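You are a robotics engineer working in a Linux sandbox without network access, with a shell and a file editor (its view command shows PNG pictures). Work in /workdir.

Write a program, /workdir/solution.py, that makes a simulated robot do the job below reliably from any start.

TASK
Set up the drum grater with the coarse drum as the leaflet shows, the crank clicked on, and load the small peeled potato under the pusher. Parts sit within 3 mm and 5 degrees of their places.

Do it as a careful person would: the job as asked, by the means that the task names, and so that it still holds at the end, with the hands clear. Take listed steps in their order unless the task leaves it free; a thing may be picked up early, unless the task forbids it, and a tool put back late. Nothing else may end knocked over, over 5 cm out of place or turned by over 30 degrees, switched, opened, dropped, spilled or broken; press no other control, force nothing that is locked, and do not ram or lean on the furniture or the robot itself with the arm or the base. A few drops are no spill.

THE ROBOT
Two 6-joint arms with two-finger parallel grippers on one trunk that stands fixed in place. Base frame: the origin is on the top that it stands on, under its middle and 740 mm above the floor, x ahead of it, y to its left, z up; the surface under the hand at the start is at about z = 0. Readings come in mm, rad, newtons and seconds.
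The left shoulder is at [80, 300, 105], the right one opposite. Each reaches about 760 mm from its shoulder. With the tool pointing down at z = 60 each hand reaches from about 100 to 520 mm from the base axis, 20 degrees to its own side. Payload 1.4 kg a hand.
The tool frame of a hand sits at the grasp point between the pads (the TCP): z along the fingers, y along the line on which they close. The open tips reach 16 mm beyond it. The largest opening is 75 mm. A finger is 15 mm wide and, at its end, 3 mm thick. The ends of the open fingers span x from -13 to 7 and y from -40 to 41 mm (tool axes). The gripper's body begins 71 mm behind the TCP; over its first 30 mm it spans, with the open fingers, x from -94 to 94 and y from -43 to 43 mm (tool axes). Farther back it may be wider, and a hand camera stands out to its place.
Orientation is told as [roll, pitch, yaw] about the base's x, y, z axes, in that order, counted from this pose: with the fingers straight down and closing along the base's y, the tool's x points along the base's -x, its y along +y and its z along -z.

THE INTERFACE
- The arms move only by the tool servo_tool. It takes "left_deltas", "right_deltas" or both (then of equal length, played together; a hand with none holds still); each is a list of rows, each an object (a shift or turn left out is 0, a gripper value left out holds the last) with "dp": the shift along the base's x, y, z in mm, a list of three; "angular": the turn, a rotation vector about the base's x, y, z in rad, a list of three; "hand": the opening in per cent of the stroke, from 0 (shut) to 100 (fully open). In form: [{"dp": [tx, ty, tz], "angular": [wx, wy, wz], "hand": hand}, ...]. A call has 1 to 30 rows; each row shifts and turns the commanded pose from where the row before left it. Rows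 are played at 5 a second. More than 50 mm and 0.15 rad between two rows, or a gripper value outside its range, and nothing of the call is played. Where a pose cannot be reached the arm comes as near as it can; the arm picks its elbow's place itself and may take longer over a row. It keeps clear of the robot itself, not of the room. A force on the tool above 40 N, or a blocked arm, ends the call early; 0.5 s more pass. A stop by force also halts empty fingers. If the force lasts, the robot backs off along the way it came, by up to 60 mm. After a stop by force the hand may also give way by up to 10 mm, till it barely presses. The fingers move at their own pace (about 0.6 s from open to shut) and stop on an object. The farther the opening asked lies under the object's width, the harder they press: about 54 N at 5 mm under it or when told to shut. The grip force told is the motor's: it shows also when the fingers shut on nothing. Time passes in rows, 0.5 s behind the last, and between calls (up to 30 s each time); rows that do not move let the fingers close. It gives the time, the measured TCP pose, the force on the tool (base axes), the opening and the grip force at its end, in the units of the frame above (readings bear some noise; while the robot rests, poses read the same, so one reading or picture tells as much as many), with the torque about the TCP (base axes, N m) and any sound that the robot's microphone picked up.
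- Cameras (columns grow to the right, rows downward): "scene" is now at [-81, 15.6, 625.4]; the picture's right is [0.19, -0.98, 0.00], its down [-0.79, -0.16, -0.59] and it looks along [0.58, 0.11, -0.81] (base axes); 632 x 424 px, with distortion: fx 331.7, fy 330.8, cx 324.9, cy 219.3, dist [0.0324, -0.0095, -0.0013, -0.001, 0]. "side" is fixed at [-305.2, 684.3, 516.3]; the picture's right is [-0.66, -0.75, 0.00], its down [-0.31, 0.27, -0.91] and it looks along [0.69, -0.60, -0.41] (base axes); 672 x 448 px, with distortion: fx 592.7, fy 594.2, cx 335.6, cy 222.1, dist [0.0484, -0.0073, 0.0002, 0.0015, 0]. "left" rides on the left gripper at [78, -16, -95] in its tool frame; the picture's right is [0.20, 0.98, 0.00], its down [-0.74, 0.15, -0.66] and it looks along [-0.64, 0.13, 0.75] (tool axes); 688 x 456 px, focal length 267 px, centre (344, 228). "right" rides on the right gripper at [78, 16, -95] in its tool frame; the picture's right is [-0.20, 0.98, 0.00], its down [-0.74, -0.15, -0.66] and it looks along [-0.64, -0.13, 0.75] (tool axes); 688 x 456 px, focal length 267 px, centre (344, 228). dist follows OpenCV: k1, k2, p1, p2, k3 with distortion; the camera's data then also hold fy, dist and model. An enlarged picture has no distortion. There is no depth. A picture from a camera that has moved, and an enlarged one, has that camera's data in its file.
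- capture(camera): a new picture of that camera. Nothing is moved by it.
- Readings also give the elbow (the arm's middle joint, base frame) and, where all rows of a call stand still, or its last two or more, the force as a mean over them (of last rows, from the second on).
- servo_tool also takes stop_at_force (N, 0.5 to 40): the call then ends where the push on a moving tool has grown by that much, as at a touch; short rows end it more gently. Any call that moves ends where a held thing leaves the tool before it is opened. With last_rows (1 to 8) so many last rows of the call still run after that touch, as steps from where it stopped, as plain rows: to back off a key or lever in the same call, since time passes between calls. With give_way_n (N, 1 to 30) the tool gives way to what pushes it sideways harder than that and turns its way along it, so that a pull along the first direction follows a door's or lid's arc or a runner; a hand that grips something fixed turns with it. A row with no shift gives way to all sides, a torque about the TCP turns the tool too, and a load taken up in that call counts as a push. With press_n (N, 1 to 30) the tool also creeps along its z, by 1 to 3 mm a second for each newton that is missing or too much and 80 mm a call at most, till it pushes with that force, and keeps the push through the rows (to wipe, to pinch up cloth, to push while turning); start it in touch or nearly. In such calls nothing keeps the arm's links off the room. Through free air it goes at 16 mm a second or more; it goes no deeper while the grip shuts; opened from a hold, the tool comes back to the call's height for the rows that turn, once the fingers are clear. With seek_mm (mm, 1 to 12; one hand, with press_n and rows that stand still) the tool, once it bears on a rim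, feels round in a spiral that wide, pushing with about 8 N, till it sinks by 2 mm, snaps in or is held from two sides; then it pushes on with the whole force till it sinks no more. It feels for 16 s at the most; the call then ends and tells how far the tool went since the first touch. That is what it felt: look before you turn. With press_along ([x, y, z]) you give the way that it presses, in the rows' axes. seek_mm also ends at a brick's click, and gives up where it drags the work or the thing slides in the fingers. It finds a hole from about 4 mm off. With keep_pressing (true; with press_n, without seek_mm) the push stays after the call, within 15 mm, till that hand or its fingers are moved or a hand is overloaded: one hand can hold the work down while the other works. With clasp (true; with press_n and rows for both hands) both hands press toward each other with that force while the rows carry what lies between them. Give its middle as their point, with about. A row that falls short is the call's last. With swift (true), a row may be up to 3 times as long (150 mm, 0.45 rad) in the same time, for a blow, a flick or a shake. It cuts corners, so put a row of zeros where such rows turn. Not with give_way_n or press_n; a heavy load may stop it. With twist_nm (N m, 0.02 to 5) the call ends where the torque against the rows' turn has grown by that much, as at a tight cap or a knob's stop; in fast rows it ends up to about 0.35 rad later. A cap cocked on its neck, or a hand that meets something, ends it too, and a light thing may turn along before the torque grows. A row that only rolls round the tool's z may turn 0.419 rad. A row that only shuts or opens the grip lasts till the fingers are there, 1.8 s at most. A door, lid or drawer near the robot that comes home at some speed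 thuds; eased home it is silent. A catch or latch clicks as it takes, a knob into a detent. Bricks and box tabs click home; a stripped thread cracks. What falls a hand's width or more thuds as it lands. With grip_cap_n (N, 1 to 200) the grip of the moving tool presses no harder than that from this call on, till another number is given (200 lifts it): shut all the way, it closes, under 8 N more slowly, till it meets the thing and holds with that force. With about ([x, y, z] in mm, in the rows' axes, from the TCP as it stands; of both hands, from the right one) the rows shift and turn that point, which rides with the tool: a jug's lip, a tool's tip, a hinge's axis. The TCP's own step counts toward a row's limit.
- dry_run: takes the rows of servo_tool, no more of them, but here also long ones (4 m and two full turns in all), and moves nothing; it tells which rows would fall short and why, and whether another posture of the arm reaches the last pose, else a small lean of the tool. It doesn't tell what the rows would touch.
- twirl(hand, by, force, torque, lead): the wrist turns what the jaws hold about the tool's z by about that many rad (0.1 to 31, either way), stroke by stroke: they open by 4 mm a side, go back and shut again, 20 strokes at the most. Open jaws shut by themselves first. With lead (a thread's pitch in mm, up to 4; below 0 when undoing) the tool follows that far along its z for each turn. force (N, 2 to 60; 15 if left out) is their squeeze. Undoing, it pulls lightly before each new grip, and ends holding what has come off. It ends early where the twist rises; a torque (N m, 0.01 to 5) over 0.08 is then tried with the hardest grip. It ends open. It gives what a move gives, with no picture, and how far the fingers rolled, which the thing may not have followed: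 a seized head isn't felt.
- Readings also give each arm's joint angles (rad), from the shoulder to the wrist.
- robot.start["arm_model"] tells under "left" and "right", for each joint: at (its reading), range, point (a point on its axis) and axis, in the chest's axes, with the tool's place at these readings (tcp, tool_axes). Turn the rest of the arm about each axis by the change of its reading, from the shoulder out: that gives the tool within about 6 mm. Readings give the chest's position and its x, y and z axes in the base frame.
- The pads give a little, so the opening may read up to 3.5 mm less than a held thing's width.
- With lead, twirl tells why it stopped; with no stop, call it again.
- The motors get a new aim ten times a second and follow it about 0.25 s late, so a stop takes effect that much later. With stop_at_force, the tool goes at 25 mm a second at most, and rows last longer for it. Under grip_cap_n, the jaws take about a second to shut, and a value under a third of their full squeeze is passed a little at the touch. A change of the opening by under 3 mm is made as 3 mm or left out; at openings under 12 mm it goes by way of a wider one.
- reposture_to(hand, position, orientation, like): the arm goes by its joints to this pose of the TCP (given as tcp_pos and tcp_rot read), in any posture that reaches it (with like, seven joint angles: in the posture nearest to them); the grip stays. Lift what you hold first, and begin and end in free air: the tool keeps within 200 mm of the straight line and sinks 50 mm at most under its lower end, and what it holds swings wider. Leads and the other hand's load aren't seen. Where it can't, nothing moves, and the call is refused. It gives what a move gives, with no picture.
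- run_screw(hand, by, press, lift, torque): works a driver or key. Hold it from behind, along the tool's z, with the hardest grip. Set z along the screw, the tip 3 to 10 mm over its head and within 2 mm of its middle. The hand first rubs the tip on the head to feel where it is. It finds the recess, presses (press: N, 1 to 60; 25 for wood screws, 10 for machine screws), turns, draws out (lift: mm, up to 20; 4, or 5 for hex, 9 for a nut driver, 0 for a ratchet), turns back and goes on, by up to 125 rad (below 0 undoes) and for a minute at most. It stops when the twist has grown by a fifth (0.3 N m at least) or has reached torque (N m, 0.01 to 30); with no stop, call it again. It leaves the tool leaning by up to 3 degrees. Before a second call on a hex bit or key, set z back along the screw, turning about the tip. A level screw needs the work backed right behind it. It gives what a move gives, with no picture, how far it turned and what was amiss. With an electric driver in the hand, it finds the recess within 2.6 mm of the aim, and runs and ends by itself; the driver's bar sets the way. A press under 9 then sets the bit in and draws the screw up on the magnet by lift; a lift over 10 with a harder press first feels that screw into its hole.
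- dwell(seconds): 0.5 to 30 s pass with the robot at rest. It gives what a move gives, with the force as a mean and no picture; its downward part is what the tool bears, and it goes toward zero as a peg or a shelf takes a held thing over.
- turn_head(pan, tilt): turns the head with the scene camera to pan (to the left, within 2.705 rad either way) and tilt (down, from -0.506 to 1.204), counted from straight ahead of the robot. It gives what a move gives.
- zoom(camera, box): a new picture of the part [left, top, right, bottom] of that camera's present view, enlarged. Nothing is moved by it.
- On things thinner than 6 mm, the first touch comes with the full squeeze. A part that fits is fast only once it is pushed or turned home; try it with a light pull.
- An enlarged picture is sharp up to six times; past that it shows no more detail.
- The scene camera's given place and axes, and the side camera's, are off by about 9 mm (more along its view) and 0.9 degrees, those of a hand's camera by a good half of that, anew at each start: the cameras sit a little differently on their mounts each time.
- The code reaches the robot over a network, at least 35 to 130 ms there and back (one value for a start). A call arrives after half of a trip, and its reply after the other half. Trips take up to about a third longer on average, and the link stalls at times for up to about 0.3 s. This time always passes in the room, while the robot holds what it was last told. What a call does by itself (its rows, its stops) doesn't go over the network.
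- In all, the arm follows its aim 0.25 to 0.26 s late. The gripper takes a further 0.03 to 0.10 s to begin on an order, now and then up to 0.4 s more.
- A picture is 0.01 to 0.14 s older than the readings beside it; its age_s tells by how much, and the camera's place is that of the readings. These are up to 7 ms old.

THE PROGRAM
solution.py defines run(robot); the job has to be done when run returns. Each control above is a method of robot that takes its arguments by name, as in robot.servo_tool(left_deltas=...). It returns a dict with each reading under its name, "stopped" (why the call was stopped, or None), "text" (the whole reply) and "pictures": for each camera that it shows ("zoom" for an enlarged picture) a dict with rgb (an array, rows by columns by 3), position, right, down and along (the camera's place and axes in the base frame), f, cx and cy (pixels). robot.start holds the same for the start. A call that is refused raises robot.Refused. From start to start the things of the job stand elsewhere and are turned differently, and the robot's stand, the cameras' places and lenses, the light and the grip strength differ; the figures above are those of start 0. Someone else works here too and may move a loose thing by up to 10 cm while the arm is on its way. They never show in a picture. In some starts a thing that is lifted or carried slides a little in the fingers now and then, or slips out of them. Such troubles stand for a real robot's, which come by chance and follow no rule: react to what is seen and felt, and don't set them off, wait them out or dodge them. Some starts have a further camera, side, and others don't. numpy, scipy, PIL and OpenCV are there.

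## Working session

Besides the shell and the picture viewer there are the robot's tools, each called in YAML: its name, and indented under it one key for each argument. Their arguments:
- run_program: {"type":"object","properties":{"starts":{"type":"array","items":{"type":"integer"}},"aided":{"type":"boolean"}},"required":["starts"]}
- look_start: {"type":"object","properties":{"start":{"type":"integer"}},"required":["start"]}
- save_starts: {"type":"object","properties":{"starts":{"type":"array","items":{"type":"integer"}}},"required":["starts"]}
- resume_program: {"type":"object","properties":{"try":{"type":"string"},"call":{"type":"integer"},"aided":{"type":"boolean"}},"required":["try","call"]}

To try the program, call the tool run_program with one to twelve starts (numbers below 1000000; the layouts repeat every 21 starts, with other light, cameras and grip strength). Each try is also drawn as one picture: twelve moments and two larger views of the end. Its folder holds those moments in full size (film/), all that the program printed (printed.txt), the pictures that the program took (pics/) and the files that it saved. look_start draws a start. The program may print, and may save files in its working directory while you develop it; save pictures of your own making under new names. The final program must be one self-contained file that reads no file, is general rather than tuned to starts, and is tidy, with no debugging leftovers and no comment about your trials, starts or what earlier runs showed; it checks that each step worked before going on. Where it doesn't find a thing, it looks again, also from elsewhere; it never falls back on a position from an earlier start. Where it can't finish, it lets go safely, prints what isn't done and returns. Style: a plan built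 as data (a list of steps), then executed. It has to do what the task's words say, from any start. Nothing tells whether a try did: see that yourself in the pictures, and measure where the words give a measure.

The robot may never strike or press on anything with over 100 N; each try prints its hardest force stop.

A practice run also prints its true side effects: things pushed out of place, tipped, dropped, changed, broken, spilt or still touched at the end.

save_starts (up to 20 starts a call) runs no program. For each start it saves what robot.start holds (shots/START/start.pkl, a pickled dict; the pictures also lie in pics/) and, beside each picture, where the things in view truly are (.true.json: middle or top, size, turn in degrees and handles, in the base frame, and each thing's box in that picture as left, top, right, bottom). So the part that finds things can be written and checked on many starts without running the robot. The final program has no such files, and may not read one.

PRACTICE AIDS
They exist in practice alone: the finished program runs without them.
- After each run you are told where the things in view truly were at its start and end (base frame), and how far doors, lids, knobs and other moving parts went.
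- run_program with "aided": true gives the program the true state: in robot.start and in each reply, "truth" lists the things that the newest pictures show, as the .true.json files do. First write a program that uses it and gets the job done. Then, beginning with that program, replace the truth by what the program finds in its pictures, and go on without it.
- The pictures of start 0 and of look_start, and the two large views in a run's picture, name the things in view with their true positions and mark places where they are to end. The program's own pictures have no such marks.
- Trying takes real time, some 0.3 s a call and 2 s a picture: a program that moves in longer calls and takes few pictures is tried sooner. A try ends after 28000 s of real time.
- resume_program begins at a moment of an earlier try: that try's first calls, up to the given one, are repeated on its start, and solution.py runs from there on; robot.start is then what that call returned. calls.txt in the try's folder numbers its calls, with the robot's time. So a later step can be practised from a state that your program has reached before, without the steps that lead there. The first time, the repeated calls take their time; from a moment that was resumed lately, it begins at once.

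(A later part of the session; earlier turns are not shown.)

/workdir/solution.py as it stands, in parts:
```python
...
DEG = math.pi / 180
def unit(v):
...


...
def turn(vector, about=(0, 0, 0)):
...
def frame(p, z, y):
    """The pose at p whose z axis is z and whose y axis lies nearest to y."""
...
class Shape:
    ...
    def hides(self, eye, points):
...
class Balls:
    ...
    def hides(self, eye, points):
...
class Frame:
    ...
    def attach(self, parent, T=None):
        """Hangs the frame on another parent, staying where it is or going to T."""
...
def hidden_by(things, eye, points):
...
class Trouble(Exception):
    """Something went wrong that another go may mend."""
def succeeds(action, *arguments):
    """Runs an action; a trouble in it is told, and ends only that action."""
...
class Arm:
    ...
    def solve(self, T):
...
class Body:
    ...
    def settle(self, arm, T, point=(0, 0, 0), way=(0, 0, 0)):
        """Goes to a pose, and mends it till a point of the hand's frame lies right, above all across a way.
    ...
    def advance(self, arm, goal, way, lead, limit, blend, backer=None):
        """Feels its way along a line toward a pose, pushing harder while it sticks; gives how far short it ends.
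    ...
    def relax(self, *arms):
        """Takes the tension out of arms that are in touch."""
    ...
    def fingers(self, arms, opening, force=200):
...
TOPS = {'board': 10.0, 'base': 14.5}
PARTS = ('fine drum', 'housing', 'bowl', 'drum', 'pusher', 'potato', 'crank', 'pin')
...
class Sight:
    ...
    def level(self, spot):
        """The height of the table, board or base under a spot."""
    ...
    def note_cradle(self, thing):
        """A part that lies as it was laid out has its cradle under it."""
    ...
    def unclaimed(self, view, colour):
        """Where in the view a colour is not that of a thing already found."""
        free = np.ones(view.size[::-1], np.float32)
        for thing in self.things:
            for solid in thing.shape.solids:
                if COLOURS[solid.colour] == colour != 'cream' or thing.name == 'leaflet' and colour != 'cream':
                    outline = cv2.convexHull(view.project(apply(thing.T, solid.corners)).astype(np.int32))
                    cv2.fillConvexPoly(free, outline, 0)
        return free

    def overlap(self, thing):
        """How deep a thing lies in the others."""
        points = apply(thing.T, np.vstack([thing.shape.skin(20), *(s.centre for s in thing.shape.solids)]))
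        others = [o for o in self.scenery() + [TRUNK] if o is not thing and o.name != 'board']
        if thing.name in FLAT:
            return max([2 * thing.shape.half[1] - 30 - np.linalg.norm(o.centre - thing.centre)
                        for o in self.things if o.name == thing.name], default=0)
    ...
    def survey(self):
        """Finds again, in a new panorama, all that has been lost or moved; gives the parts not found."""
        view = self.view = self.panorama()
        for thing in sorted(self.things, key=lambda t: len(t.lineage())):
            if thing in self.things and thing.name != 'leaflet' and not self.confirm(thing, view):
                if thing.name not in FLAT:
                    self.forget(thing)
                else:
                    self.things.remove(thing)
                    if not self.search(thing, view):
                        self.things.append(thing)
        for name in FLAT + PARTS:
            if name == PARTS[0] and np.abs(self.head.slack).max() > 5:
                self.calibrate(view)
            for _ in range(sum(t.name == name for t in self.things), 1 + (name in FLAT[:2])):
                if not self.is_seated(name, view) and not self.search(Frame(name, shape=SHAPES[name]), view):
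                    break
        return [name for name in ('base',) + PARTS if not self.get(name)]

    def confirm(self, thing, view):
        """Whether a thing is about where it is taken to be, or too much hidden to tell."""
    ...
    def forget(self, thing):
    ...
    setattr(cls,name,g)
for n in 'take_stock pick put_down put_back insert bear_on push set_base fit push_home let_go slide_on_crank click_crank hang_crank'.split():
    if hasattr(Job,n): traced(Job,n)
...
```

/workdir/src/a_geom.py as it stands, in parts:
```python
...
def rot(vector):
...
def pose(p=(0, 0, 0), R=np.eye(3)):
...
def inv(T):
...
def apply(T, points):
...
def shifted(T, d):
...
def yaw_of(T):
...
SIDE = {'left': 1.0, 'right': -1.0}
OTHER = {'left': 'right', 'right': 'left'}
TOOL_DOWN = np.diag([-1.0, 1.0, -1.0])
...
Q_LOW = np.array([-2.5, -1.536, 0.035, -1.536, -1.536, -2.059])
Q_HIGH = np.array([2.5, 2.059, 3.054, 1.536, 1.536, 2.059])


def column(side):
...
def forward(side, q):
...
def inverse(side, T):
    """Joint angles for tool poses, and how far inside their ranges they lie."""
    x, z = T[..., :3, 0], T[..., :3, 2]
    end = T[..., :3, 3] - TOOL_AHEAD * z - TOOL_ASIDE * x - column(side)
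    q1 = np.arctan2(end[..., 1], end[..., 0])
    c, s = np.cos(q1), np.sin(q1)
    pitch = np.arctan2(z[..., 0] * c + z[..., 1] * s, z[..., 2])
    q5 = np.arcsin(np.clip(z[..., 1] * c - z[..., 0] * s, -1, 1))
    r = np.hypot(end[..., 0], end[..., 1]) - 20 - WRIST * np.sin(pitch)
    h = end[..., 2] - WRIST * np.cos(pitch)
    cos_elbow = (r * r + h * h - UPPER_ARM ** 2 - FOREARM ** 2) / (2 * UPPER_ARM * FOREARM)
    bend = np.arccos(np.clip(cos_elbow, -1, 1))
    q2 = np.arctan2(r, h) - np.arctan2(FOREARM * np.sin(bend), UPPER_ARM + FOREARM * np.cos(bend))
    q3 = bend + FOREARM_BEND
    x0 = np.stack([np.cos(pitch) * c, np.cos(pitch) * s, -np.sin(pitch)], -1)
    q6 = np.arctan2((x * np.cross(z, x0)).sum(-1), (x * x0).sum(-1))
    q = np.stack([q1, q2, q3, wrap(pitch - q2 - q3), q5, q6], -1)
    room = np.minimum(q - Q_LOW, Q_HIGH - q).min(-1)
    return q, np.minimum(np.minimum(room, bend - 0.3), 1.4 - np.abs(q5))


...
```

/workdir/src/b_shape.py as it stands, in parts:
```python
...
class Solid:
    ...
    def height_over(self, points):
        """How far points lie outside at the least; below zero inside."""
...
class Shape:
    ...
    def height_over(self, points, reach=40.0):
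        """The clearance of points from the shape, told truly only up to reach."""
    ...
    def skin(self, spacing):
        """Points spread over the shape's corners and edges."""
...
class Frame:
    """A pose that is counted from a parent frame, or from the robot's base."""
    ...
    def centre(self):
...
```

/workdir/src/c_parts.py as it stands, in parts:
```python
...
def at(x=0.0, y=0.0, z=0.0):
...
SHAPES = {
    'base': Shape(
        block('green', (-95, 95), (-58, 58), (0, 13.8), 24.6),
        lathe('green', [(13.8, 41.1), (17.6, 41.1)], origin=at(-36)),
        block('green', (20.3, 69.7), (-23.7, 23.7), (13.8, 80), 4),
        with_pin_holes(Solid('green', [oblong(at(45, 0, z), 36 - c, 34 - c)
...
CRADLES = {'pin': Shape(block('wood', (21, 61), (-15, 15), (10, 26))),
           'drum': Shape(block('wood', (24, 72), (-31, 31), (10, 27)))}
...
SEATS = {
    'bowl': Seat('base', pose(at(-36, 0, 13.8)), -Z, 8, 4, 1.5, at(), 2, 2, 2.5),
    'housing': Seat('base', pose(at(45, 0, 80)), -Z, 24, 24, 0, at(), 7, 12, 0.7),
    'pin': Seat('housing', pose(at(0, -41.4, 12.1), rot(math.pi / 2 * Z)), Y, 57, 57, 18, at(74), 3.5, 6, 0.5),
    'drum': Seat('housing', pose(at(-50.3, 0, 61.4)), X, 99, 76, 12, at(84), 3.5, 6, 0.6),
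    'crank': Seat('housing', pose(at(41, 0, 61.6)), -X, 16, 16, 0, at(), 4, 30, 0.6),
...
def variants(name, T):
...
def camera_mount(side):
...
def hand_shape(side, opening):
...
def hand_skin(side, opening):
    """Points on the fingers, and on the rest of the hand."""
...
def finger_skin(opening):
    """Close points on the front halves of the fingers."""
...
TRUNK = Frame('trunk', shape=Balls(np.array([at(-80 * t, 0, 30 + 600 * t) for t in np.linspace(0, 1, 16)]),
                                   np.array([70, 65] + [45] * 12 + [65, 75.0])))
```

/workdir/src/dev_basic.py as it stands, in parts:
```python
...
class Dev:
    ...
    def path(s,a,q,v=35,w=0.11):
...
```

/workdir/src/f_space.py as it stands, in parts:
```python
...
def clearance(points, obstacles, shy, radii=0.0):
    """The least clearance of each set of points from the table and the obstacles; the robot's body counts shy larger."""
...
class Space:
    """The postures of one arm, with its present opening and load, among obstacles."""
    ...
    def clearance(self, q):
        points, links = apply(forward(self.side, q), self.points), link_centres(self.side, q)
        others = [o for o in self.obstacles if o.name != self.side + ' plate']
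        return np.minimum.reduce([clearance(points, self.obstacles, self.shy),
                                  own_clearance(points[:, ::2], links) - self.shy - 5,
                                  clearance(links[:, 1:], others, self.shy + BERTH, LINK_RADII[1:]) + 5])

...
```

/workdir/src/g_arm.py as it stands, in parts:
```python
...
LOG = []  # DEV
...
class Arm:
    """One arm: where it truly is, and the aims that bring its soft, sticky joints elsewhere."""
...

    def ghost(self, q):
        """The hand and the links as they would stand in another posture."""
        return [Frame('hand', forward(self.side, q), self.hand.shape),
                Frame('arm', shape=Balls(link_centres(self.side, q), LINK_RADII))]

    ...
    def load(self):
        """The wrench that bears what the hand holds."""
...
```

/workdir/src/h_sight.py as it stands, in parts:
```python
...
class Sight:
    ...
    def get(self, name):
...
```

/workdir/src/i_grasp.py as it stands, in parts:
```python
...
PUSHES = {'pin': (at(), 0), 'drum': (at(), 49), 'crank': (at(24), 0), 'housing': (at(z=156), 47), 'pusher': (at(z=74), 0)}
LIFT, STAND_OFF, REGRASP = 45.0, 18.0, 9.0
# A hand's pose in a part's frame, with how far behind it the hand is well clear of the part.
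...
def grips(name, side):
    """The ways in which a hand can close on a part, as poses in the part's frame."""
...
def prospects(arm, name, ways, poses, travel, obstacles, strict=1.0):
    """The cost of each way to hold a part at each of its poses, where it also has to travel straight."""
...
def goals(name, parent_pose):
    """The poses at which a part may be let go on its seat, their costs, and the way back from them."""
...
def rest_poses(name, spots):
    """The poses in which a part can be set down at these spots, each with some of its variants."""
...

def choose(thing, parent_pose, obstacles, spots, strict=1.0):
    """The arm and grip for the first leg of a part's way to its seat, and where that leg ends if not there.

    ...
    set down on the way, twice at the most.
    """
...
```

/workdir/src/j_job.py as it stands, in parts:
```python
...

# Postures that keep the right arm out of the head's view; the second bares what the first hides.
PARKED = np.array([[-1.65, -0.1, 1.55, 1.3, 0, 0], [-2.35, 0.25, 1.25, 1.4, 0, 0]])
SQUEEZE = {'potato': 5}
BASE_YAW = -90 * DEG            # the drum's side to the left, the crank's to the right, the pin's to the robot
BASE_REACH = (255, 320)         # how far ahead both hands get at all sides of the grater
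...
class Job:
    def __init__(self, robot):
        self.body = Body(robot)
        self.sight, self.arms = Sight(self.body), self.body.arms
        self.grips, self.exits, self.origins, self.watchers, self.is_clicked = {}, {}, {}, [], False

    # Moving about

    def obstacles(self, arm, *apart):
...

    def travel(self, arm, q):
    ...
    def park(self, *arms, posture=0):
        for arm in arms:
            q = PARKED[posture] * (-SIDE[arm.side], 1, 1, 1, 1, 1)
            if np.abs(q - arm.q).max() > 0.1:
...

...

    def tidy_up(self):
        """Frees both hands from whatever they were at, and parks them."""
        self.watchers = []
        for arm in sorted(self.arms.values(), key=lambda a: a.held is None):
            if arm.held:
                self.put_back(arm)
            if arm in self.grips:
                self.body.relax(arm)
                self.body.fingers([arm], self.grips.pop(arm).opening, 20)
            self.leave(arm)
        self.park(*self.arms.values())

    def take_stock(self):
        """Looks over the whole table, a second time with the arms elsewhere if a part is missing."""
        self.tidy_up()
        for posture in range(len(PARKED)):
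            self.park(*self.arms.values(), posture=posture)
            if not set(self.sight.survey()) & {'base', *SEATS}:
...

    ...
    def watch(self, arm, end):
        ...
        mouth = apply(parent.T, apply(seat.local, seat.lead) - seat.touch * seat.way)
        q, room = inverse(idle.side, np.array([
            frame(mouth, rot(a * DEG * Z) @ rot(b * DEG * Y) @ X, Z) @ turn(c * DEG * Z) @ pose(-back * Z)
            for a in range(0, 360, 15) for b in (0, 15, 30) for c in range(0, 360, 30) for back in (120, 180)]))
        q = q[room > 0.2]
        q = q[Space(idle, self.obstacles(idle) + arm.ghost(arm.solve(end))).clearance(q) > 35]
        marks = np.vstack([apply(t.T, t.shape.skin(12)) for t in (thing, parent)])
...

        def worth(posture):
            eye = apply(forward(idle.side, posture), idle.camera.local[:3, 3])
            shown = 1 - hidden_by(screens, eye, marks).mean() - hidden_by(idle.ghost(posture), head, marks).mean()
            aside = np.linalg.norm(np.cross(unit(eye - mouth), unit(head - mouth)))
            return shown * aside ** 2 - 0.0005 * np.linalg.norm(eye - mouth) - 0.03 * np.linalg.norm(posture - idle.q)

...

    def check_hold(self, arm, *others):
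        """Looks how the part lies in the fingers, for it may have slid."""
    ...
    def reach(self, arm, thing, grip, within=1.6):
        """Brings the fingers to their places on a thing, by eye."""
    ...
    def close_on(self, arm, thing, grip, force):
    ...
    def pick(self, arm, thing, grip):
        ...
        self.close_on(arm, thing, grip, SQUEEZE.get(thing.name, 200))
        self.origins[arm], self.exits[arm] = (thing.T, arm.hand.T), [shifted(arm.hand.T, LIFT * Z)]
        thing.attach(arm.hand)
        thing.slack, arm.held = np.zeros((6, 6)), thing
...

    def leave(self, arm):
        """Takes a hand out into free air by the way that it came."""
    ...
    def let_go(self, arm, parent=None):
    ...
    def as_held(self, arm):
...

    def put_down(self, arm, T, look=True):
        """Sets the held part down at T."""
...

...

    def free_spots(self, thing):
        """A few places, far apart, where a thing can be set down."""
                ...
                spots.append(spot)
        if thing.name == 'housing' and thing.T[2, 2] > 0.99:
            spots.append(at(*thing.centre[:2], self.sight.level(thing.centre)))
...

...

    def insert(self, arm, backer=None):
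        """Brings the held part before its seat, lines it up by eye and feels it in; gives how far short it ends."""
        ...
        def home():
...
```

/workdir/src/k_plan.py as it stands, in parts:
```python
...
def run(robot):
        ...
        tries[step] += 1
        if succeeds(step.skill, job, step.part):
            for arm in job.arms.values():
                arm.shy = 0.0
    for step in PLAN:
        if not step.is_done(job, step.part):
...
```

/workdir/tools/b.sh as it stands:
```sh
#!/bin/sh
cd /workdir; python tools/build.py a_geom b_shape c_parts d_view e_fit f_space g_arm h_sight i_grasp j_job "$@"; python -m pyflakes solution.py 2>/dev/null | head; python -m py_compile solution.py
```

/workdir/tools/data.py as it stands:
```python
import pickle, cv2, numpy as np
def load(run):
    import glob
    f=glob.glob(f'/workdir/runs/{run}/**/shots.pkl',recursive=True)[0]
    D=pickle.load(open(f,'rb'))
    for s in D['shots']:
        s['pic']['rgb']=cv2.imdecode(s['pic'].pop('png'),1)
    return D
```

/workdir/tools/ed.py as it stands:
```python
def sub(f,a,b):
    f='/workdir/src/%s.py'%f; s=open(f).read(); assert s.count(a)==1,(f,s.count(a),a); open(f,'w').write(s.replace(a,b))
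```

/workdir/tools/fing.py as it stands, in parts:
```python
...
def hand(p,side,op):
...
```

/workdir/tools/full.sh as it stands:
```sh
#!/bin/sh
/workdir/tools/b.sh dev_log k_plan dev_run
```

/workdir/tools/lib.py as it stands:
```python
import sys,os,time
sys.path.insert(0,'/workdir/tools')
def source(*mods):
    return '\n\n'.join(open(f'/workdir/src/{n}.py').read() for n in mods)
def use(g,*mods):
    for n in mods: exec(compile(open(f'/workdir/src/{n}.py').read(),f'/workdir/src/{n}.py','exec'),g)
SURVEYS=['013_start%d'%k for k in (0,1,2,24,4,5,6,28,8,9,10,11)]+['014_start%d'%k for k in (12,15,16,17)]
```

```bash
cd /workdir; cut -c1-300 runs/025_start1/log.txt
```

```text
[20 34s 22r] 1 None gap -4.0 tcp 8 zz -0.69 mingap -4.0 every row is in reach
[20 34s 22r] 2 None gap -3.0 tcp 18 zz -0.59 mingap -4.0 every row is in reach
[20 34s 22r] 3 None gap -2.0 tcp 34 zz -0.64 mingap -2.0 every row is in reach
[20 34s 22r] 4 None gap -4.0 tcp 11 zz -0.51 mingap -4.0 
[20 34s 22r] 5 None gap -6.0 tcp 31 zz -0.12 mingap -7.0 
[20 34s 22r] 6 None gap -2.0 tcp 27 zz -0.64 mingap -4.0 
[20 34s 22r] 7 None gap -2.0 tcp 38 zz -0.77 mingap -3.0 
[20 34s 23r] 8 None gap -4.0 tcp 46 zz -0.20 mingap -4.0 
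[20 34s 23r] 9 None gap 6.0 tcp 52 zz -0.15 mingap 6.0 
[20 34s 23r] 10 None gap -3.0 tcp 10 zz -0.60 mingap -4.0 
[20 34s 23r] 11 None gap 1.0 tcp 47 zz -0.70 mingap 1.0 
[20 34s 23r] 12 None gap -6.0 tcp 40 zz -0.79 mingap -7.0 
[20 34s 23r] 13 None gap -4.0 tcp 33 zz -0.36 mingap -4.0 
[20 34s 23r] 14 None gap 11.0 tcp 87 zz -0.93 mingap 11.0 
[20 34s 24r] 15 None gap -6.0 tcp 27 zz -0.75 mingap -6.0 
[20 34s 24r] 16 None gap -3.0 tcp 25 zz -0.27 mingap -4.0 
[20 34s 24r] 17 None gap -1.0 tcp 44 zz -0.73 mingap -1.0 
[20 34s 24r] 18 None gap -7.0 tcp 57 zz -0.65 mingap -7.0 
[20 34s 24r] 19 None gap -4.0 tcp 34 zz -0.61 mingap -4.0 
[20 34s 24r] 20 None gap -7.0 tcp 47 zz -0.77 mingap -7.0 
[20 34s 24r] 21 None gap -6.0 tcp 49 zz -0.13 mingap -6.0 
[20 34s 24r] 22 None gap -4.0 tcp 13 zz -0.45 mingap -4.0 
[20 34s 25r] 23 None gap -2.0 tcp 28 zz -0.34 mingap -2.0 
[20 34s 25r] 24 None gap 13.0 tcp 50 zz -0.40 mingap 13.0 
```

```bash
cd /workdir; cp -r src /workdir/view/src_ctx6
cat > /tmp/p1.py <<'E'
import sys; sys.path.insert(0,'/workdir/tools')
from ed import sub
sub('a_geom',"""    return q, np.minimum(np.minimum(room, bend - 0.3), 1.4 - np.abs(q5))""",
"""    folding = (np.hypot(end[..., 0], end[..., 1]) - NEAREST) / 200
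    return q, np.minimum.reduce([room, bend - 0.3, 1.4 - np.abs(q5), folding])""")
sub('a_geom',"""Q_HIGH = np.array([2.5, 2.059, 3.054, 1.536, 1.536, 2.059])
""","""Q_HIGH = np.array([2.5, 2.059, 3.054, 1.536, 1.536, 2.059])
NEAREST = 60.0    # any nearer to its column's axis, the wrist leaves the first joint ill defined
""")
sub('f_space',"""        return np.minimum.reduce([clearance(points, self.obstacles, self.shy),
""","""        return np.minimum.reduce([clearance(points, self.obstacles, self.shy),
                                  np.linalg.norm((links[:, 10] - column(self.side))[:, :2], axis=1) - NEAREST,
""")
src=open('/workdir/src/i_grasp.py').read()
i=src.index('def choose(')
src=src[:i]+'''class Itinerary:
    """How a part can get to its seat: in one hand, from hand to hand, or set down on the way.

    obstacles holds what each arm has to keep clear of, and spots() gives the free places on the table.
    """

    def __init__(self, thing, parent_pose, obstacles, spots, strict):
        self.thing, self.name, self.obstacles, self.spots, self.strict = thing, thing.name, obstacles, spots, strict
        self.goals, self.other = goals(thing.name, parent_pose), dict(itertools.permutations(obstacles))
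        self.ways = {arm: grips(thing.name, arm.side) for arm in obstacles}
        self.last = {arm: self.direct(arm, self.ways[arm], strict) for arm in obstacles}

    def costs(self, arm, ways, poses):
        return prospects(arm, self.name, ways, poses, LIFT * Z, self.obstacles[arm], self.strict)

    def direct(self, arm, ways, strict):
        """The cost of seating the part from each grip; more where the hand's camera would not see the seat."""
        (ends, extra, back), seat = self.goals, SEATS[self.name]
        cameras = np.array([way.local for way in ways]) @ camera_mount(arm.side)
        x, y, z = apply(inv(cameras), [seat.lead + 20 * seat.way @ seat.local[:3, :3]])[:, 0].T
        cost = prospects(arm, self.name, ways, ends, back, self.obstacles[arm], strict) + extra[:, None]
        return cost.min(0) + 3 * ((np.abs(x) > 1.15 * z) | (np.abs(y) > 0.75 * z))

    @functools.cached_property
    def offers(self):
        """For each arm, postures in which it can hold a part out, and their costs."""
        turns, found = Rotation.random(450, random_state=1).as_matrix(), {}
        poses = np.array([pose(spot, R) for spot in itertools.product((230, 310, 390), (-130, 0, 130), (210, 310))
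                          for R in turns])
        for arm, obstacles in self.obstacles.items():
            q, room = inverse(arm.side, poses)
            cost = 0.15 / np.maximum(room, 0.01) + poses[:, 2, 3] / 300
            best = np.argsort(cost)[:700]
            best = best[(room[best] > 0.2) & (Space(arm, obstacles).clearance(q[best]) > 36)]
            found[arm] = q[best], cost[best]
        return found

    def takes(self, taker, grip):
        """The grips that a hand can add to the other's, and their costs from there on."""
        turns, last, found = variants(self.name, np.eye(4)), self.last[taker], []
        giver = hand_shape(OTHER[taker.side], grip.opening)
        turns = turns[::len(turns) // 13 + 1]
        for k in np.argsort(last)[:min(50, np.isfinite(last).sum())]:
            way = self.ways[taker][k]
            points = np.vstack([*hand_skin(taker.side, way.opening), finger_skin(way.opening)[::2]])
            poses = inv(grip.local) @ turns @ way.local
            poses = np.array([poses, poses @ pose(-25 * Z), shifted(poses, 25 * Z)])
            apart = giver.height_over(apply(poses, points).reshape(-1, 3), 30).reshape(3, len(turns), -1).min((0, 2))
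            found += [(last[k] + 30 / mm, way._replace(local=T @ way.local, point=apply(T, way.point)))
                      for T, mm in zip(turns, apart) if mm > 9]
        return sorted(found, key=lambda take: take[0])[:120]

    def handover(self, giver, grip):
        """The cost of passing the part on from this grip, the giver's posture for it, and the taker's grip."""
        taker, best = self.other[giver], (np.inf, None, None)
        takes = self.takes(taker, grip)
        if not takes or not len(self.offers[giver][0]):
            return best
        postures, price = self.offers[giver]
        poses = forward(giver.side, postures) @ inv(grip.local)
        room = inverse(taker.side, poses[:, None] @ np.array([way.local for _, way in takes]))[1]
        sums = HANDOVER + price[:, None] + [cost for cost, _ in takes]
        rough = np.where(room > 0.15, sums + 0.15 / np.maximum(room, 0.01), np.inf)
        for i in np.argsort(rough.min(1))[:40]:
            k = rough[i].argmin()
            if rough[i, k] + 1.5 >= best[0]:
                break
            there = [t for t in self.obstacles[taker] if t not in (giver.hand, giver.links)]
            there += giver.ghost(postures[i], grip.width)
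            if clearance(apply(poses[i], self.thing.shape.skin(14)), there[:-2], 0) > 30:
                cost = sums[i, k] + prospects(taker, self.name, [takes[k][1]], poses[i, None], at(), there)[0, 0]
                best = min(best, (cost, postures[i], takes[k][1]), key=lambda choice: choice[0])
        return best

    @functools.cached_property
    def rests(self):
        """Poses in which the part can be set down, and the cost from each on, with one more such stop at most."""
        rests, onward = rest_poses(self.name, self.spots()), self.last
        between = {arm: self.costs(arm, ways, rests.reshape(-1, 4, 4)).reshape(*rests.shape[:2], -1)
                   for arm, ways in self.ways.items()}
        for _ in range(2):
            after = np.min([(cost + onward[arm]).min((1, 2)) for arm, cost in between.items()], 0) + REGRASP
            onward = {arm: np.minimum(self.last[arm], (cost + after[:, None, None]).min((0, 1)))
                      for arm, cost in between.items()}
        return rests.reshape(-1, 4, 4), np.repeat(after, rests.shape[1])

    def by_table(self, arm, ways):
        """The cost of going on by the table from each grip, and the pose at which the part is set down."""
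        poses, after = self.rests
        cost = self.costs(arm, ways, poses) + after[:, None]
        return cost.min(0), poses[cost.argmin(0)]

    def first_grip(self):
        """The cost of the best way, its first arm and grip, and the part's pose turned to suit that grip."""
        starts = variants(self.name, self.thing.T)
        first = {arm: self.costs(arm, ways, starts) for arm, ways in self.ways.items()}
        onward = {arm: last.copy() for arm, last in self.last.items()}

        def least(arm):
            return (first[arm] + onward[arm]).min()

        for arm in first:
            for k in np.argsort(first[arm].min(0))[:24]:
                if first[arm][:, k].min() + HANDOVER + 4 + self.last[self.other[arm]].min() < min(map(least, first)):
                    onward[arm][k] = min(onward[arm][k], self.handover(arm, self.ways[arm][k])[0])
        if min(map(least, first)) > 2 * REGRASP:
            onward = {arm: np.minimum(onward[arm], self.by_table(arm, self.ways[arm])[0]) for arm in first}
        arm = min(first, key=least)
        start, k = np.unravel_index((first[arm] + onward[arm]).argmin(), first[arm].shape)
        LOG.append(np.round((first[arm].min(), first[arm][start, k], onward[arm][k], self.last[arm][k]), 1))  # DEV
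        return least(arm), arm, self.ways[arm][k], starts[start]

    def next_leg(self, arm, grip):
        """The cost of the best way on for a held part, its kind, and the giver's posture and taker's grip or the pose."""
        best = self.direct(arm, [grip], 0.3)[0], 'seat'
        if best[0] > HANDOVER + 4 + self.last[self.other[arm]].min():
            cost, *meeting = self.handover(arm, grip)
            best = min(best, (cost, 'pass', *meeting), key=lambda leg: leg[0])
        if best[0] > 2 * REGRASP:
            costs, poses = self.by_table(arm, [grip])
            best = min(best, (costs[0], 'rest', poses[0]), key=lambda leg: leg[0])
        LOG.append('%s %.1f' % best[1::-1])  # DEV
        return best
'''
src=src.replace("LIFT, STAND_OFF, REGRASP = 45.0, 18.0, 9.0","LIFT, STAND_OFF = 45.0, 18.0\nHANDOVER, REGRASP = 3.0, 14.0    # what it costs to pass a part to the other hand, and to set it down on the way")
open('/workdir/src/i_grasp.py','w').write(src)
sub('g_arm','''    def ghost(self, q):
        """The hand and the links as they would stand in another posture."""
        return [Frame('hand', forward(self.side, q), self.hand.shape),''','''    def ghost(self, q, opening=None):
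        """The hand and the links as they would stand in another posture."""
        return [Frame('hand', forward(self.side, q), hand_shape(self.side, round(opening or self.opening))),''')
E
python /tmp/p1.py; cat > tools/t8.py <<'E'
from lib import *
import pickle
use(globals(),'a_geom','b_shape','c_parts','d_view','e_fit','f_space','g_arm','h_sight','i_grasp')
def world(n):
    th=[Frame(k,T,SHAPES[k]) for k,T in pickle.load(open('/workdir/view/things_%s.pkl'%n,'rb'))]
    fixed=[TRUNK]+[Frame(s+' plate',pose(column(s)*[1,1,0]),SHAPES['plate']) for s in SIDE]
    return th,fixed
def describe(side,H):
    q,room=inverse(side,H)
    return 'p%s z%s x%s room %.2f'%(np.round(H[:3,3]),np.round(H[:3,2],1),np.round(H[:3,0],1),room)
def mkarm(s):
    T=forward(s,np.array([-1.65,-0.1,1.55,1.3,0,0])*(-SIDE[s],1,1,1,1,1))
    return Arm(s,{s+'_tcp_pos':T[:3,3],s+'_tcp_rot':Rotation.from_matrix(T[:3,:3]@TOOL_DOWN).as_euler('xyz'),s+'_opening':40,s+'_ft_force':(0,0,0)})
ARMS=[mkarm(s) for s in SIDE]
def cradles(th):
    return [Frame('cradle',pose(t.T[:3,3]*(1,1,0),rot(yaw_of(t.T)*Z)),CRADLES[t.name]) for t in th if t.name in CRADLES]
if __name__=='__main__':
  for n,bx in itertools.product(sys.argv[1].split(','),map(float,sys.argv[2:])):
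    th,fixed=world(n); get=lambda k:[t for t in th if t.name==k][0]
    fixed+=cradles(th)
    y=np.mean([t.T[1,3] for t in th if t.name=='board'])
    get('base').local=pose((bx,y,0),rot(-Z*math.pi/2)); short=[]
    for name,seat in SEATS.items():
        if not any(t.name==name for t in th): continue
        thing=get(name); P=get(seat.on).T; t0=time.time(); line=''
        if name not in os.environ.get('P',name): thing.local=P@seat.local; continue
        spot=at(*thing.centre[:2],np.round(apply(thing.T,thing.shape.corners)[:,2].min(),-1))
        for leg in range(3):
            obs={s:[t for t in th if t is not thing]+fixed for s in ARMS}
            for strict in (1,0.6,0.2):
                it=Itinerary(thing,P,obs,lambda:[spot,at(120,150),at(120,-150)],strict)
                cost,arm,g,start=it.first_grip()
                if np.isfinite(cost): break
            else: short.append(name+' NONE'); break
            short.append(('%s '%name[:3] if leg==0 else '>')+arm.side[0]+'%.1f'%LOG[-1][1]+('!' if strict<1 else ''))
            line+=' %s %s w%d %s cost %s'%(arm.side,np.round(g.point),g.width,describe(arm.side,start@g.local),np.round(LOG[-1],1))
            c,kind,*d=it.next_leg(arm,g)
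            if kind=='pass':
                H=forward(arm.side,d[0]); T=H@inv(g.local)
                line+='\n        offer '+describe(arm.side,H); arm=it.other[arm]; g=d[1]
                line+='\n        take %s '%np.round(g.point)+describe(arm.side,T@g.local); short.append('pass%.1f'%c)
                c,kind,*d=it.next_leg(arm,g)
            if kind=='seat':
                ends,extra,back=goals(name,P); cc=prospects(arm,name,[g],ends,back,obs[arm])[:,0]+extra
                line+='\n        -> '+describe(arm.side,ends[cc.argmin()]@g.local)+' extra %.1f'%extra[cc.argmin()]; short[-1]+='/%.1f'%c; break
            thing.local=d[0]; line+='\n        rest at %s'%np.round(thing.centre)
        thing.local=P@seat.local
        if os.environ.get('V'): print('  ',name,line,'%.1fs'%(time.time()-t0))
    print(n,bx,round(y),' '.join(short),flush=True)
  import resource; print('peak MB',resource.getrusage(0).ru_maxrss//1024,'cpu',round(time.process_time()))
E
cd tools; export OMP_NUM_THREADS=1; (V=1 P=pin,housing python t8.py 1,2 270 > /tmp/a.txt 2>&1 &  V=1 P=pin,housing python t8.py 6,8 270 > /tmp/b.txt 2>&1; wait); cat /tmp/a.txt /tmp/b.txt
```

```text
   housing  left [  0.   0. 140.] w54 p[ 377. -332.  146.] z[ 0.2 -1.   0. ] x[ 0. -0. -1.] room 0.63 cost [1.9 1.9 4.2 4.2]
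        -> p[ 270. -175.  217.] z[ 0. -1.  0.] x[ 0.  0. -1.] room 0.80 extra 0.0 3.2s
   pin  right [60.  0.  0.] w7 p[ 252. -309.   51.] z[ 0.  0. -1.] x[-1.  0. -0.] room 0.53 cost [ 3.   3.  12.4  inf]
        offer p[390. 130. 210.] z[ 0.7  0.5 -0.5] x[-0.7  0.4 -0.5] room 0.93
        take [6. 0. 0.] p[364. 171. 170.] z[ 0.7 -0.7 -0.3] x[-0.2  0.2 -1. ] room 0.51
        -> p[ 213. -164.   97.] z[ 0.5 -0.7 -0.4] x[-0.9 -0.4 -0.3] room 0.65 extra 0.0 5.5s
1 270.0 -126 hou l1.9/4.2 pin r3.0 pass12.4/4.9
   housing  left [  0.   0. 140.] w54 p[ 344. -184.  144.] z[ 0.4 -0.6 -0.6] x[-0.3  0.5 -0.8] room 0.76 cost [1.4 1.4 4.3 4.3]
        -> p[270. -24. 215.] z[ 0.  -0.8 -0.6] x[-0.   0.6 -0.8] room 0.75 extra 0.0 0.1s
   pin  left [60.  0.  0.] w7 p[ 202. -164.   50.] z[ 0.6 -0.1 -0.8] x[-0.8  0.  -0.6] room 0.48 cost [ 3.1  3.1 12.8  inf]
        offer p[390. 130. 310.] z[ 0.3 -0.8 -0.4] x[-0.8 -0.5  0.4] room 0.41
        take [9. 0. 0.] p[350. 108. 334.] z[0.2 1.  0.1] x[ 0.8 -0.2 -0.6] room 0.93
        -> p[219. -26.  95.] z[ 0.3  0.7 -0.6] x[ 0.9 -0.3  0.2] room 0.27 extra 0.0 2.4s
2 270.0 22 hou l1.4/4.3 pin l3.1 pass12.8/5.7
peak MB 153 cpu 11
   housing  right [  0.   0. 110.] w58 p[ 410. -187.   30.] z[-0.1  0.3 -1. ] x[ 0.2 -0.9 -0.3] room 0.49 cost [ 3.3  3.4 13.6  inf]
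        offer p[390.  -0. 210.] z[ 0.8  0.6 -0.1] x[-0.  -0.1 -1. ] room 0.72
        take [  0.   0. 140.] p[401.   9. 233.] z[ 0.3 -0.8 -0.5] x[-0.6  0.3 -0.7] room 0.77
        -> p[ 270. -183.  215.] z[ 0.  -0.8 -0.6] x[-0.   0.6 -0.8] room 0.53 extra 0.0 5.2s
   pin  right [60.  0.  0.] w7 p[ 252. -327.   53.] z[ 0.  -0.1 -1. ] x[-1.   0.1 -0. ] room 0.52 cost [ 2.9  2.9 12.3  inf]
        offer p[390. 130. 210.] z[ 0.7  0.5 -0.5] x[-0.7  0.4 -0.5] room 0.93
        take [6. 0. 0.] p[364. 171. 170.] z[ 0.7 -0.7 -0.3] x[-0.2  0.2 -1. ] room 0.51
        -> p[ 213. -173.   95.] z[ 0.5 -0.8 -0.3] x[-0.9 -0.5 -0.2] room 0.60 extra 0.0 6.1s
6 270.0 -136 hou r3.4 pass13.6/4.8 pin r2.9 pass12.3/4.9
   housing  right [22.  0. 62.] w63 p[ 402. -141.   63.] z[ 0.2  0.7 -0.6] x[-0.2 -0.6 -0.8] room 0.67 cost [ 1.8  2.  10.4  inf]
        offer p[310.  -0. 210.] z[0.3 1.  0.1] x[-1.   0.3 -0. ] room 0.43
        take [-22.   0.  62.] p[285.  35. 210.] z[ 0.3 -1.  -0. ] x[-1.  -0.3 -0.1] room 0.42
        -> p[ 270. -158.  141.] z[ 0.  -0.9 -0.3] x[-0.   0.3 -0.9] room 0.85 extra 0.0 0.9s
   pin  right [60.  0.  0.] w7 p[ 251. -316.   53.] z[ 0.  0. -1.] x[-1.  0. -0.] room 0.50 cost [ 3.   3.  12.4  inf]
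        offer p[390. 130. 210.] z[ 0.7  0.5 -0.5] x[-0.7  0.4 -0.5] room 0.93
        take [6. 0. 0.] p[364. 171. 170.] z[ 0.7 -0.7 -0.3] x[-0.2  0.2 -1. ] room 0.51
        -> p[ 213. -172.   95.] z[ 0.5 -0.8 -0.3] x[-0.9 -0.5 -0.2] room 0.60 extra 0.0 4.8s
8 270.0 -136 hou r2.0 pass10.4/2.4 pin r3.0 pass12.4/4.9
peak MB 143 cpu 17
```

```bash
cd /workdir; cat > /tmp/p2.py <<'E'
import sys; sys.path.insert(0,'/workdir/tools')
from ed import sub
src=open('/workdir/src/j_job.py').read()
def cut(a,b,new):
    global src
    i=src.index(a); j=src.index(b,i)
    src=src[:i]+new+src[j:]
cut("# Postures that keep the right arm","SQUEEZE =","""# Postures that keep the right arm out of the head's view; the second bares what the first hides.
PARKED = np.array([[-1.65, -0.1, 1.55, 1.3, 0, 0], [-2.35, 0.25, 1.25, 1.4, 0, 0]])
WAITING = np.array([-0.95, -0.3, 1.45, 1.35, 0, 0])    # with a part in the hand, over the table
""")
cut("        self.grips, self.exits, self.origins","\n    # Moving about","""        self.grips, self.exits, self.watchers = {}, {}, []
        self.origin, self.goes, self.is_clicked = None, 0, False
""")
src=src.replace("q = PARKED[posture] * (-SIDE[arm.side], 1, 1, 1, 1, 1)","q = (WAITING if arm.held else PARKED[posture]) * (-SIDE[arm.side], 1, 1, 1, 1, 1)")
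cut("    def tidy_up(self):","    def take_stock",'''    def tidy_up(self):
        """Frees both hands from whatever they were at, and parks them; a part that is well held stays in its hand."""
        self.watchers = []
        for arm in sorted(self.arms.values(), key=lambda a: a.held is None):
            if arm.held:
                self.withdraw(arm)
            if arm in self.grips and not arm.held:
                self.body.relax(arm)
                self.body.fingers([arm], self.grips.pop(arm).opening, 20)
            self.leave(arm)
        for arm in sorted(self.arms.values(), key=lambda a: a.held is not None):
            self.park(arm)
        for arm in self.arms.values():
            if arm.held and (self.goes > 1 or not succeeds(self.check_hold, arm)):
                self.set_aside(arm)

''')
cut("        q, room = inverse(idle.side, np.array([","        q = q[room > 0.2]",'''        eyes = np.array([frame(mouth, rot(a * DEG * Z) @ rot(b * DEG * Y) @ X, Z) @ turn(c * DEG * Z) @ pose(-back * Z)
                         for a in range(0, 360, 15) for b in range(0, 46, 15) for c in range(0, 360, 30)
                         for back in (210, 280)])
        glances = np.array([turn(np.array(angles) * DEG) for angles in ((-22, 0, 0), (-8, 35, 0), (-8, -35, 0))])
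        q, room = inverse(idle.side, (eyes[:, None] @ glances).reshape(-1, 4, 4) @ inv(idle.camera.local))
''')
src=src.replace("        q = q[room > 0.2]\n","        q = q[room > 0.25]\n        q = q[::len(q) // 500 + 1]\n")
src=src.replace("""            shown = 1 - hidden_by(screens, eye, marks).mean() - hidden_by(idle.ghost(posture), head, marks).mean()
""","""            own = idle.ghost(posture)
            shown = 1 - hidden_by(screens + own[:1], eye, marks).mean() - hidden_by(own, head, marks).mean()
""")
src=src.replace("""        self.origins[arm], self.exits[arm] = (thing.T, arm.hand.T), [shifted(arm.hand.T, LIFT * Z)]
""","""        self.origin, self.goes, self.exits[arm] = thing.T, 0, [shifted(arm.hand.T, LIFT * Z)]
""")
cut("    def put_down(self","    def free_spots",'''    def hand_over(self, giver, posture, grip):
        """Holds a part out, and has the other hand take it."""
        thing, taker = giver.held, self.arms[OTHER[giver.side]]
        self.travel(giver, posture)
        self.check_hold(giver)
        self.watchers = [giver]
        self.reach(taker, thing, grip)
        self.close_on(taker, thing, grip, SQUEEZE.get(thing.name, 200))
        self.watchers, self.exits[taker], taker.held = [], [], thing
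        self.let_go(giver, taker.hand)
        self.park(giver)
        self.check_hold(taker)

    def put_down(self, arm, T):
        """Sets the held part down at T; if it cannot be seen in the fingers, the hand feels its way from higher up."""
        thing = arm.held
        self.travel(arm, arm.solve(shifted(T, LIFT * Z) @ inv(thing.local)))
        height = 7 if succeeds(self.check_hold, arm) else 30
        self.exits[arm] = [arm.hand.T]
        self.body.settle(arm, shifted(T, height * Z) @ inv(thing.local))
        lead = apply(thing.local, thing.shape.centre)
        self.body.advance(arm, shifted(T, -6 * Z) @ inv(thing.local), -Z, lead, lambda left: 2, lambda left: 0.5)
        self.let_go(arm)
        self.sight.forget(thing)
        self.park(arm)

    def withdraw(self, arm):
        """Draws the held part back into free air, unless it has left the fingers or sticks on its seat."""
        thing = arm.held
        self.body.fingers([arm], 0, SQUEEZE.get(thing.name, 200))
        LOG.append('opening %.1f' % arm.opening)  # DEV
        if arm.opening < 2:
            arm.held = None
            return self.sight.forget(thing)
        for T in self.exits.pop(arm, ()):
            way = unit(T[:3, 3] - arm.hand.T[:3, 3])
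            if self.body.advance(arm, T, way, at(), lambda left: 8, lambda left: 0.3) > 12:
                self.let_go(arm)
                return self.sight.forget(thing)

    def set_aside(self, arm):
        """Sets the held part down: where it was, else steadily on a free spot, else there as it hangs in the hand."""
        thing, spots = arm.held, self.free_spots(arm.held)
        corners = np.vstack([apply(thing.local, thing.shape.corners), finger_skin(round(arm.opening)) + 3 * Z])
        hanging = [pose(spot + corners[:, 2].max() * Z, rot(yaw * DEG * Z) @ TOOL_DOWN) @ thing.local
                   for spot in spots for yaw in range(0, 360, 30)]
        for poses in (variants(thing.name, self.origin), rest_poses(thing.name, spots).reshape(-1, 4, 4), hanging):
            cost = prospects(arm, thing.name, [self.as_held(arm)], np.array(poses), LIFT * Z, self.obstacles(arm), 0.2)
            if np.isfinite(cost.min()):
                return self.put_down(arm, poses[cost.argmin()])
        raise Trouble('there is no place to set the %s down' % thing.name)

''')
cut("        if thing.name == 'housing' and thing.T[2, 2] > 0.99:","    def insert(",'''        home = thing.centre if thing.parent is None else apply(self.origin, thing.shape.centre)
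        return spots + [at(*home[:2], self.sight.level(home))] * (thing.name not in CRADLES or not spots)

    def itinerary(self, thing, strict):
        obstacles = {arm: self.obstacles(arm, thing) for arm in self.arms.values()}
        return Itinerary(thing, self.sight[SEATS[thing.name].on].T, obstacles, lambda: self.free_spots(thing), strict)

    def take_up(self, thing):
        """Picks a part up by the grip that best leads to its seat, with less room to spare if need be."""
        self.sight.note_cradle(thing)
        for strict in (1.0, 0.6, 0.2):
            cost, arm, grip, start = self.itinerary(thing, strict).first_grip()
            if np.isfinite(cost):
                thing.attach(None, start)
                return self.pick(arm, thing, grip)
        raise Trouble('no hand can bring the %s to its place' % thing.name)

    def fetch(self, name):
        """Gets a part into a hand in such a way that it can go to its seat; gives the arm."""
        for _ in range(8):
            thing, arm = self.sight[name], next((arm for arm in self.arms.values() if arm.held), None)
            if arm is None:
                self.take_up(thing)
                continue
            cost, kind, *where = self.itinerary(thing, 1.0).next_leg(arm, self.as_held(arm))
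            if not np.isfinite(cost):
                self.goes = 2
                raise Trouble('the %s lies askew in the fingers' % name)
            if kind == 'seat':
                self.goes += 1
                return arm
            if kind == 'pass':
                self.hand_over(arm, *where)
            else:
                self.put_down(arm, *where)
                self.take_stock()
        raise Trouble('no grip on the %s leads to its place' % name)

    def free_hands(self, keep=None):
        """Sets down whatever is held, but for the part of this name."""
        for arm in self.arms.values():
            if arm.held and arm.held.name != keep:
                self.set_aside(arm)
                self.take_stock()

''')
open('/workdir/src/j_job.py','w').write(src)
sub('k_plan',"""        if succeeds(step.skill, job, step.part):
            for arm in job.arms.values():
                arm.shy = 0.0
""","""        if succeeds(job.free_hands, step.part) and succeeds(step.skill, job, step.part):
            for arm in job.arms.values():
                arm.shy = 0.0
    succeeds(job.free_hands)
""")
sub('h_sight',"""                    break
        return [name for name in ('base',) + PARTS if not self.get(name)]
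""","""                    break
        for thing in self.things:
            if thing.name in PARTS and not thing.parent:
                self.ground(thing)
        return [name for name in ('base',) + PARTS if not self.get(name)]

    def ground(self, thing):
        \"\"\"Moves a loose part along the head's line of sight, on which it is least well known, till it rests on something.\"\"\"
        points, sight = apply(thing.T, thing.shape.corners), self.head.T[:3, 3] - thing.centre
        height = min(points[:, 2].min(), *(t.shape.height_over(apply(inv(t.T), points)).min()
                                           for t in self.things if t.name in TOPS))
        thing.local = shifted(thing.local, -np.clip(height, -5, 4) * sight / sight[2])
""")
sub('dev_log',"put_down put_back insert","put_down set_aside withdraw hand_over insert")
E
python /tmp/p2.py; tools/full.sh; grep -n "put_back\|origins\|choose(" solution.py
```

```text
(no output)
```

```bash
cd /workdir; cat tools/t6.py; ls runs/013_start0 | head -20
```

```text
from lib import *
from data import load
from mont import mont
import pickle
use(globals(),'a_geom','b_shape','c_parts','d_view','e_fit','f_space','g_arm','h_sight','i_grasp','dev_truth')
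DEBUG=os.environ.get('D')
class Replay:
    def __init__(s,D):
        s.S=D['shots']; s.start=dict(s.S[0]['read'],pictures={x['cam']:x['pic'] for x in s.S[:2]}); s.k=3
    def turn_head(s,**k): 
        r={'text':''}
        for a,m in SIDE.items():
            T=forward(a,[1.65*m,-0.1,1.55,1.3,0,0])
            r.update({a+'_tcp_pos':T[:3,3],a+'_tcp_rot':Rotation.from_matrix(T[:3,:3]@TOOL_DOWN).as_euler('xyz'),a+'_opening':75,a+'_ft_force':[0,0,0]})
        return r
    def capture(s,camera): s.k=3; return {'pictures':dict(s.start['pictures'],scene=s.S[2]['pic'])}
    def zoom(s,**k): s.k+=1; return {'pictures':{'zoom':s.S[s.k-1]['pic']}}
def draw(view,things,scenery):
    im=np.clip(view.rgb,0,255).astype(np.uint8)[...,::-1].copy()
    for t in things:
        for p in Trace(view,t,scenery,500).pixels: cv2.circle(im,tuple(np.rint(p*16).astype(int).tolist()),8,(255,0,255),-1,cv2.LINE_AA,4)
    return im
if __name__=='__main__':
  for run in (sys.argv[1:] or SURVEYS):
    D=load(run); B=Body(Replay(D)); S=Sight(B); t0=time.time()
    view=S.panorama(); tt=[]; sc=[]
    for name in ('board','board','leaflet','leaflet','base',0,*PARTS):
        t=time.time()
        if not name: S.calibrate(view)
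        elif not S.search(name,view): print('MISSING',name)
        tt.append(round(time.time()-t))
        sc.append('%s %s'%(str(name)[:3],'/'.join('%d'%(100*x[-1]) for x in (sorted(LOG,key=lambda x:-x[-1])[:3] if name else LOG))))
        if DEBUG: print(*LOG,sep='\n') if name==DEBUG else 0
        LOG.clear()
    out=[]
    for n,t in D['extra'].items():
        k='leaflet' if 'leaflet' in n else TRUE.get(n)
        c=[f for f in S.things if f.name==k]
        if c:
            d=min((f.centre-t['centre'] for f in c),key=lambda d:np.linalg.norm(d))
            if k in('board','leaflet'): d=d[:2]
            out.append('%s %s'%(k[:4],','.join('%d'%round(x) for x in d)))
    E=D['extra']; o=[]
    for k,n in (('housing','grater housing'),('pusher','potato pusher'),('base','drum grater base'),('pin','locking pin'),('crank','grater crank')):
        for f in S.things:
            if f.name==k: o.append('%s %d (tilt %d/%d)'%(k,wrap(yaw_of(f.T)-E[n]['yaw']*DEG)/DEG,math.acos(f.T[2,2])/DEG,E[n]['tilt']))
    print(run,' '.join(o),flush=True)
    pickle.dump([(f.name,f.T) for f in S.things],open('view/things_%s.pkl'%run.split('start')[1],'wb'))
    cv2.imwrite('view/s_%s.png'%run[4:],draw(view,S.things+S.plates,S.scenery()))
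calls.txt
film
film.png
pics
printed.txt
shots.pkl
solution.py
```

```bash
cd /workdir; cat > /tmp/p3.py <<'E'
import sys; sys.path.insert(0,'/workdir/tools')
from ed import sub
sub('d_view',"""            self.maps[shrink] = maps + [cv2.resize(c, size, interpolation=cv2.INTER_AREA) for c in self.colours]
""","""            self.maps[shrink] = maps + [cv2.resize(c, size, interpolation=cv2.INTER_AREA) if shrink > 1 else c
                                        for c in self.colours]
""")
sub('h_sight',"""                self.ground(thing)
""","""                self.ground(thing)
        view.maps.clear()
""")
E
python /tmp/p3.py; tools/full.sh
```

```text
(no output)
```

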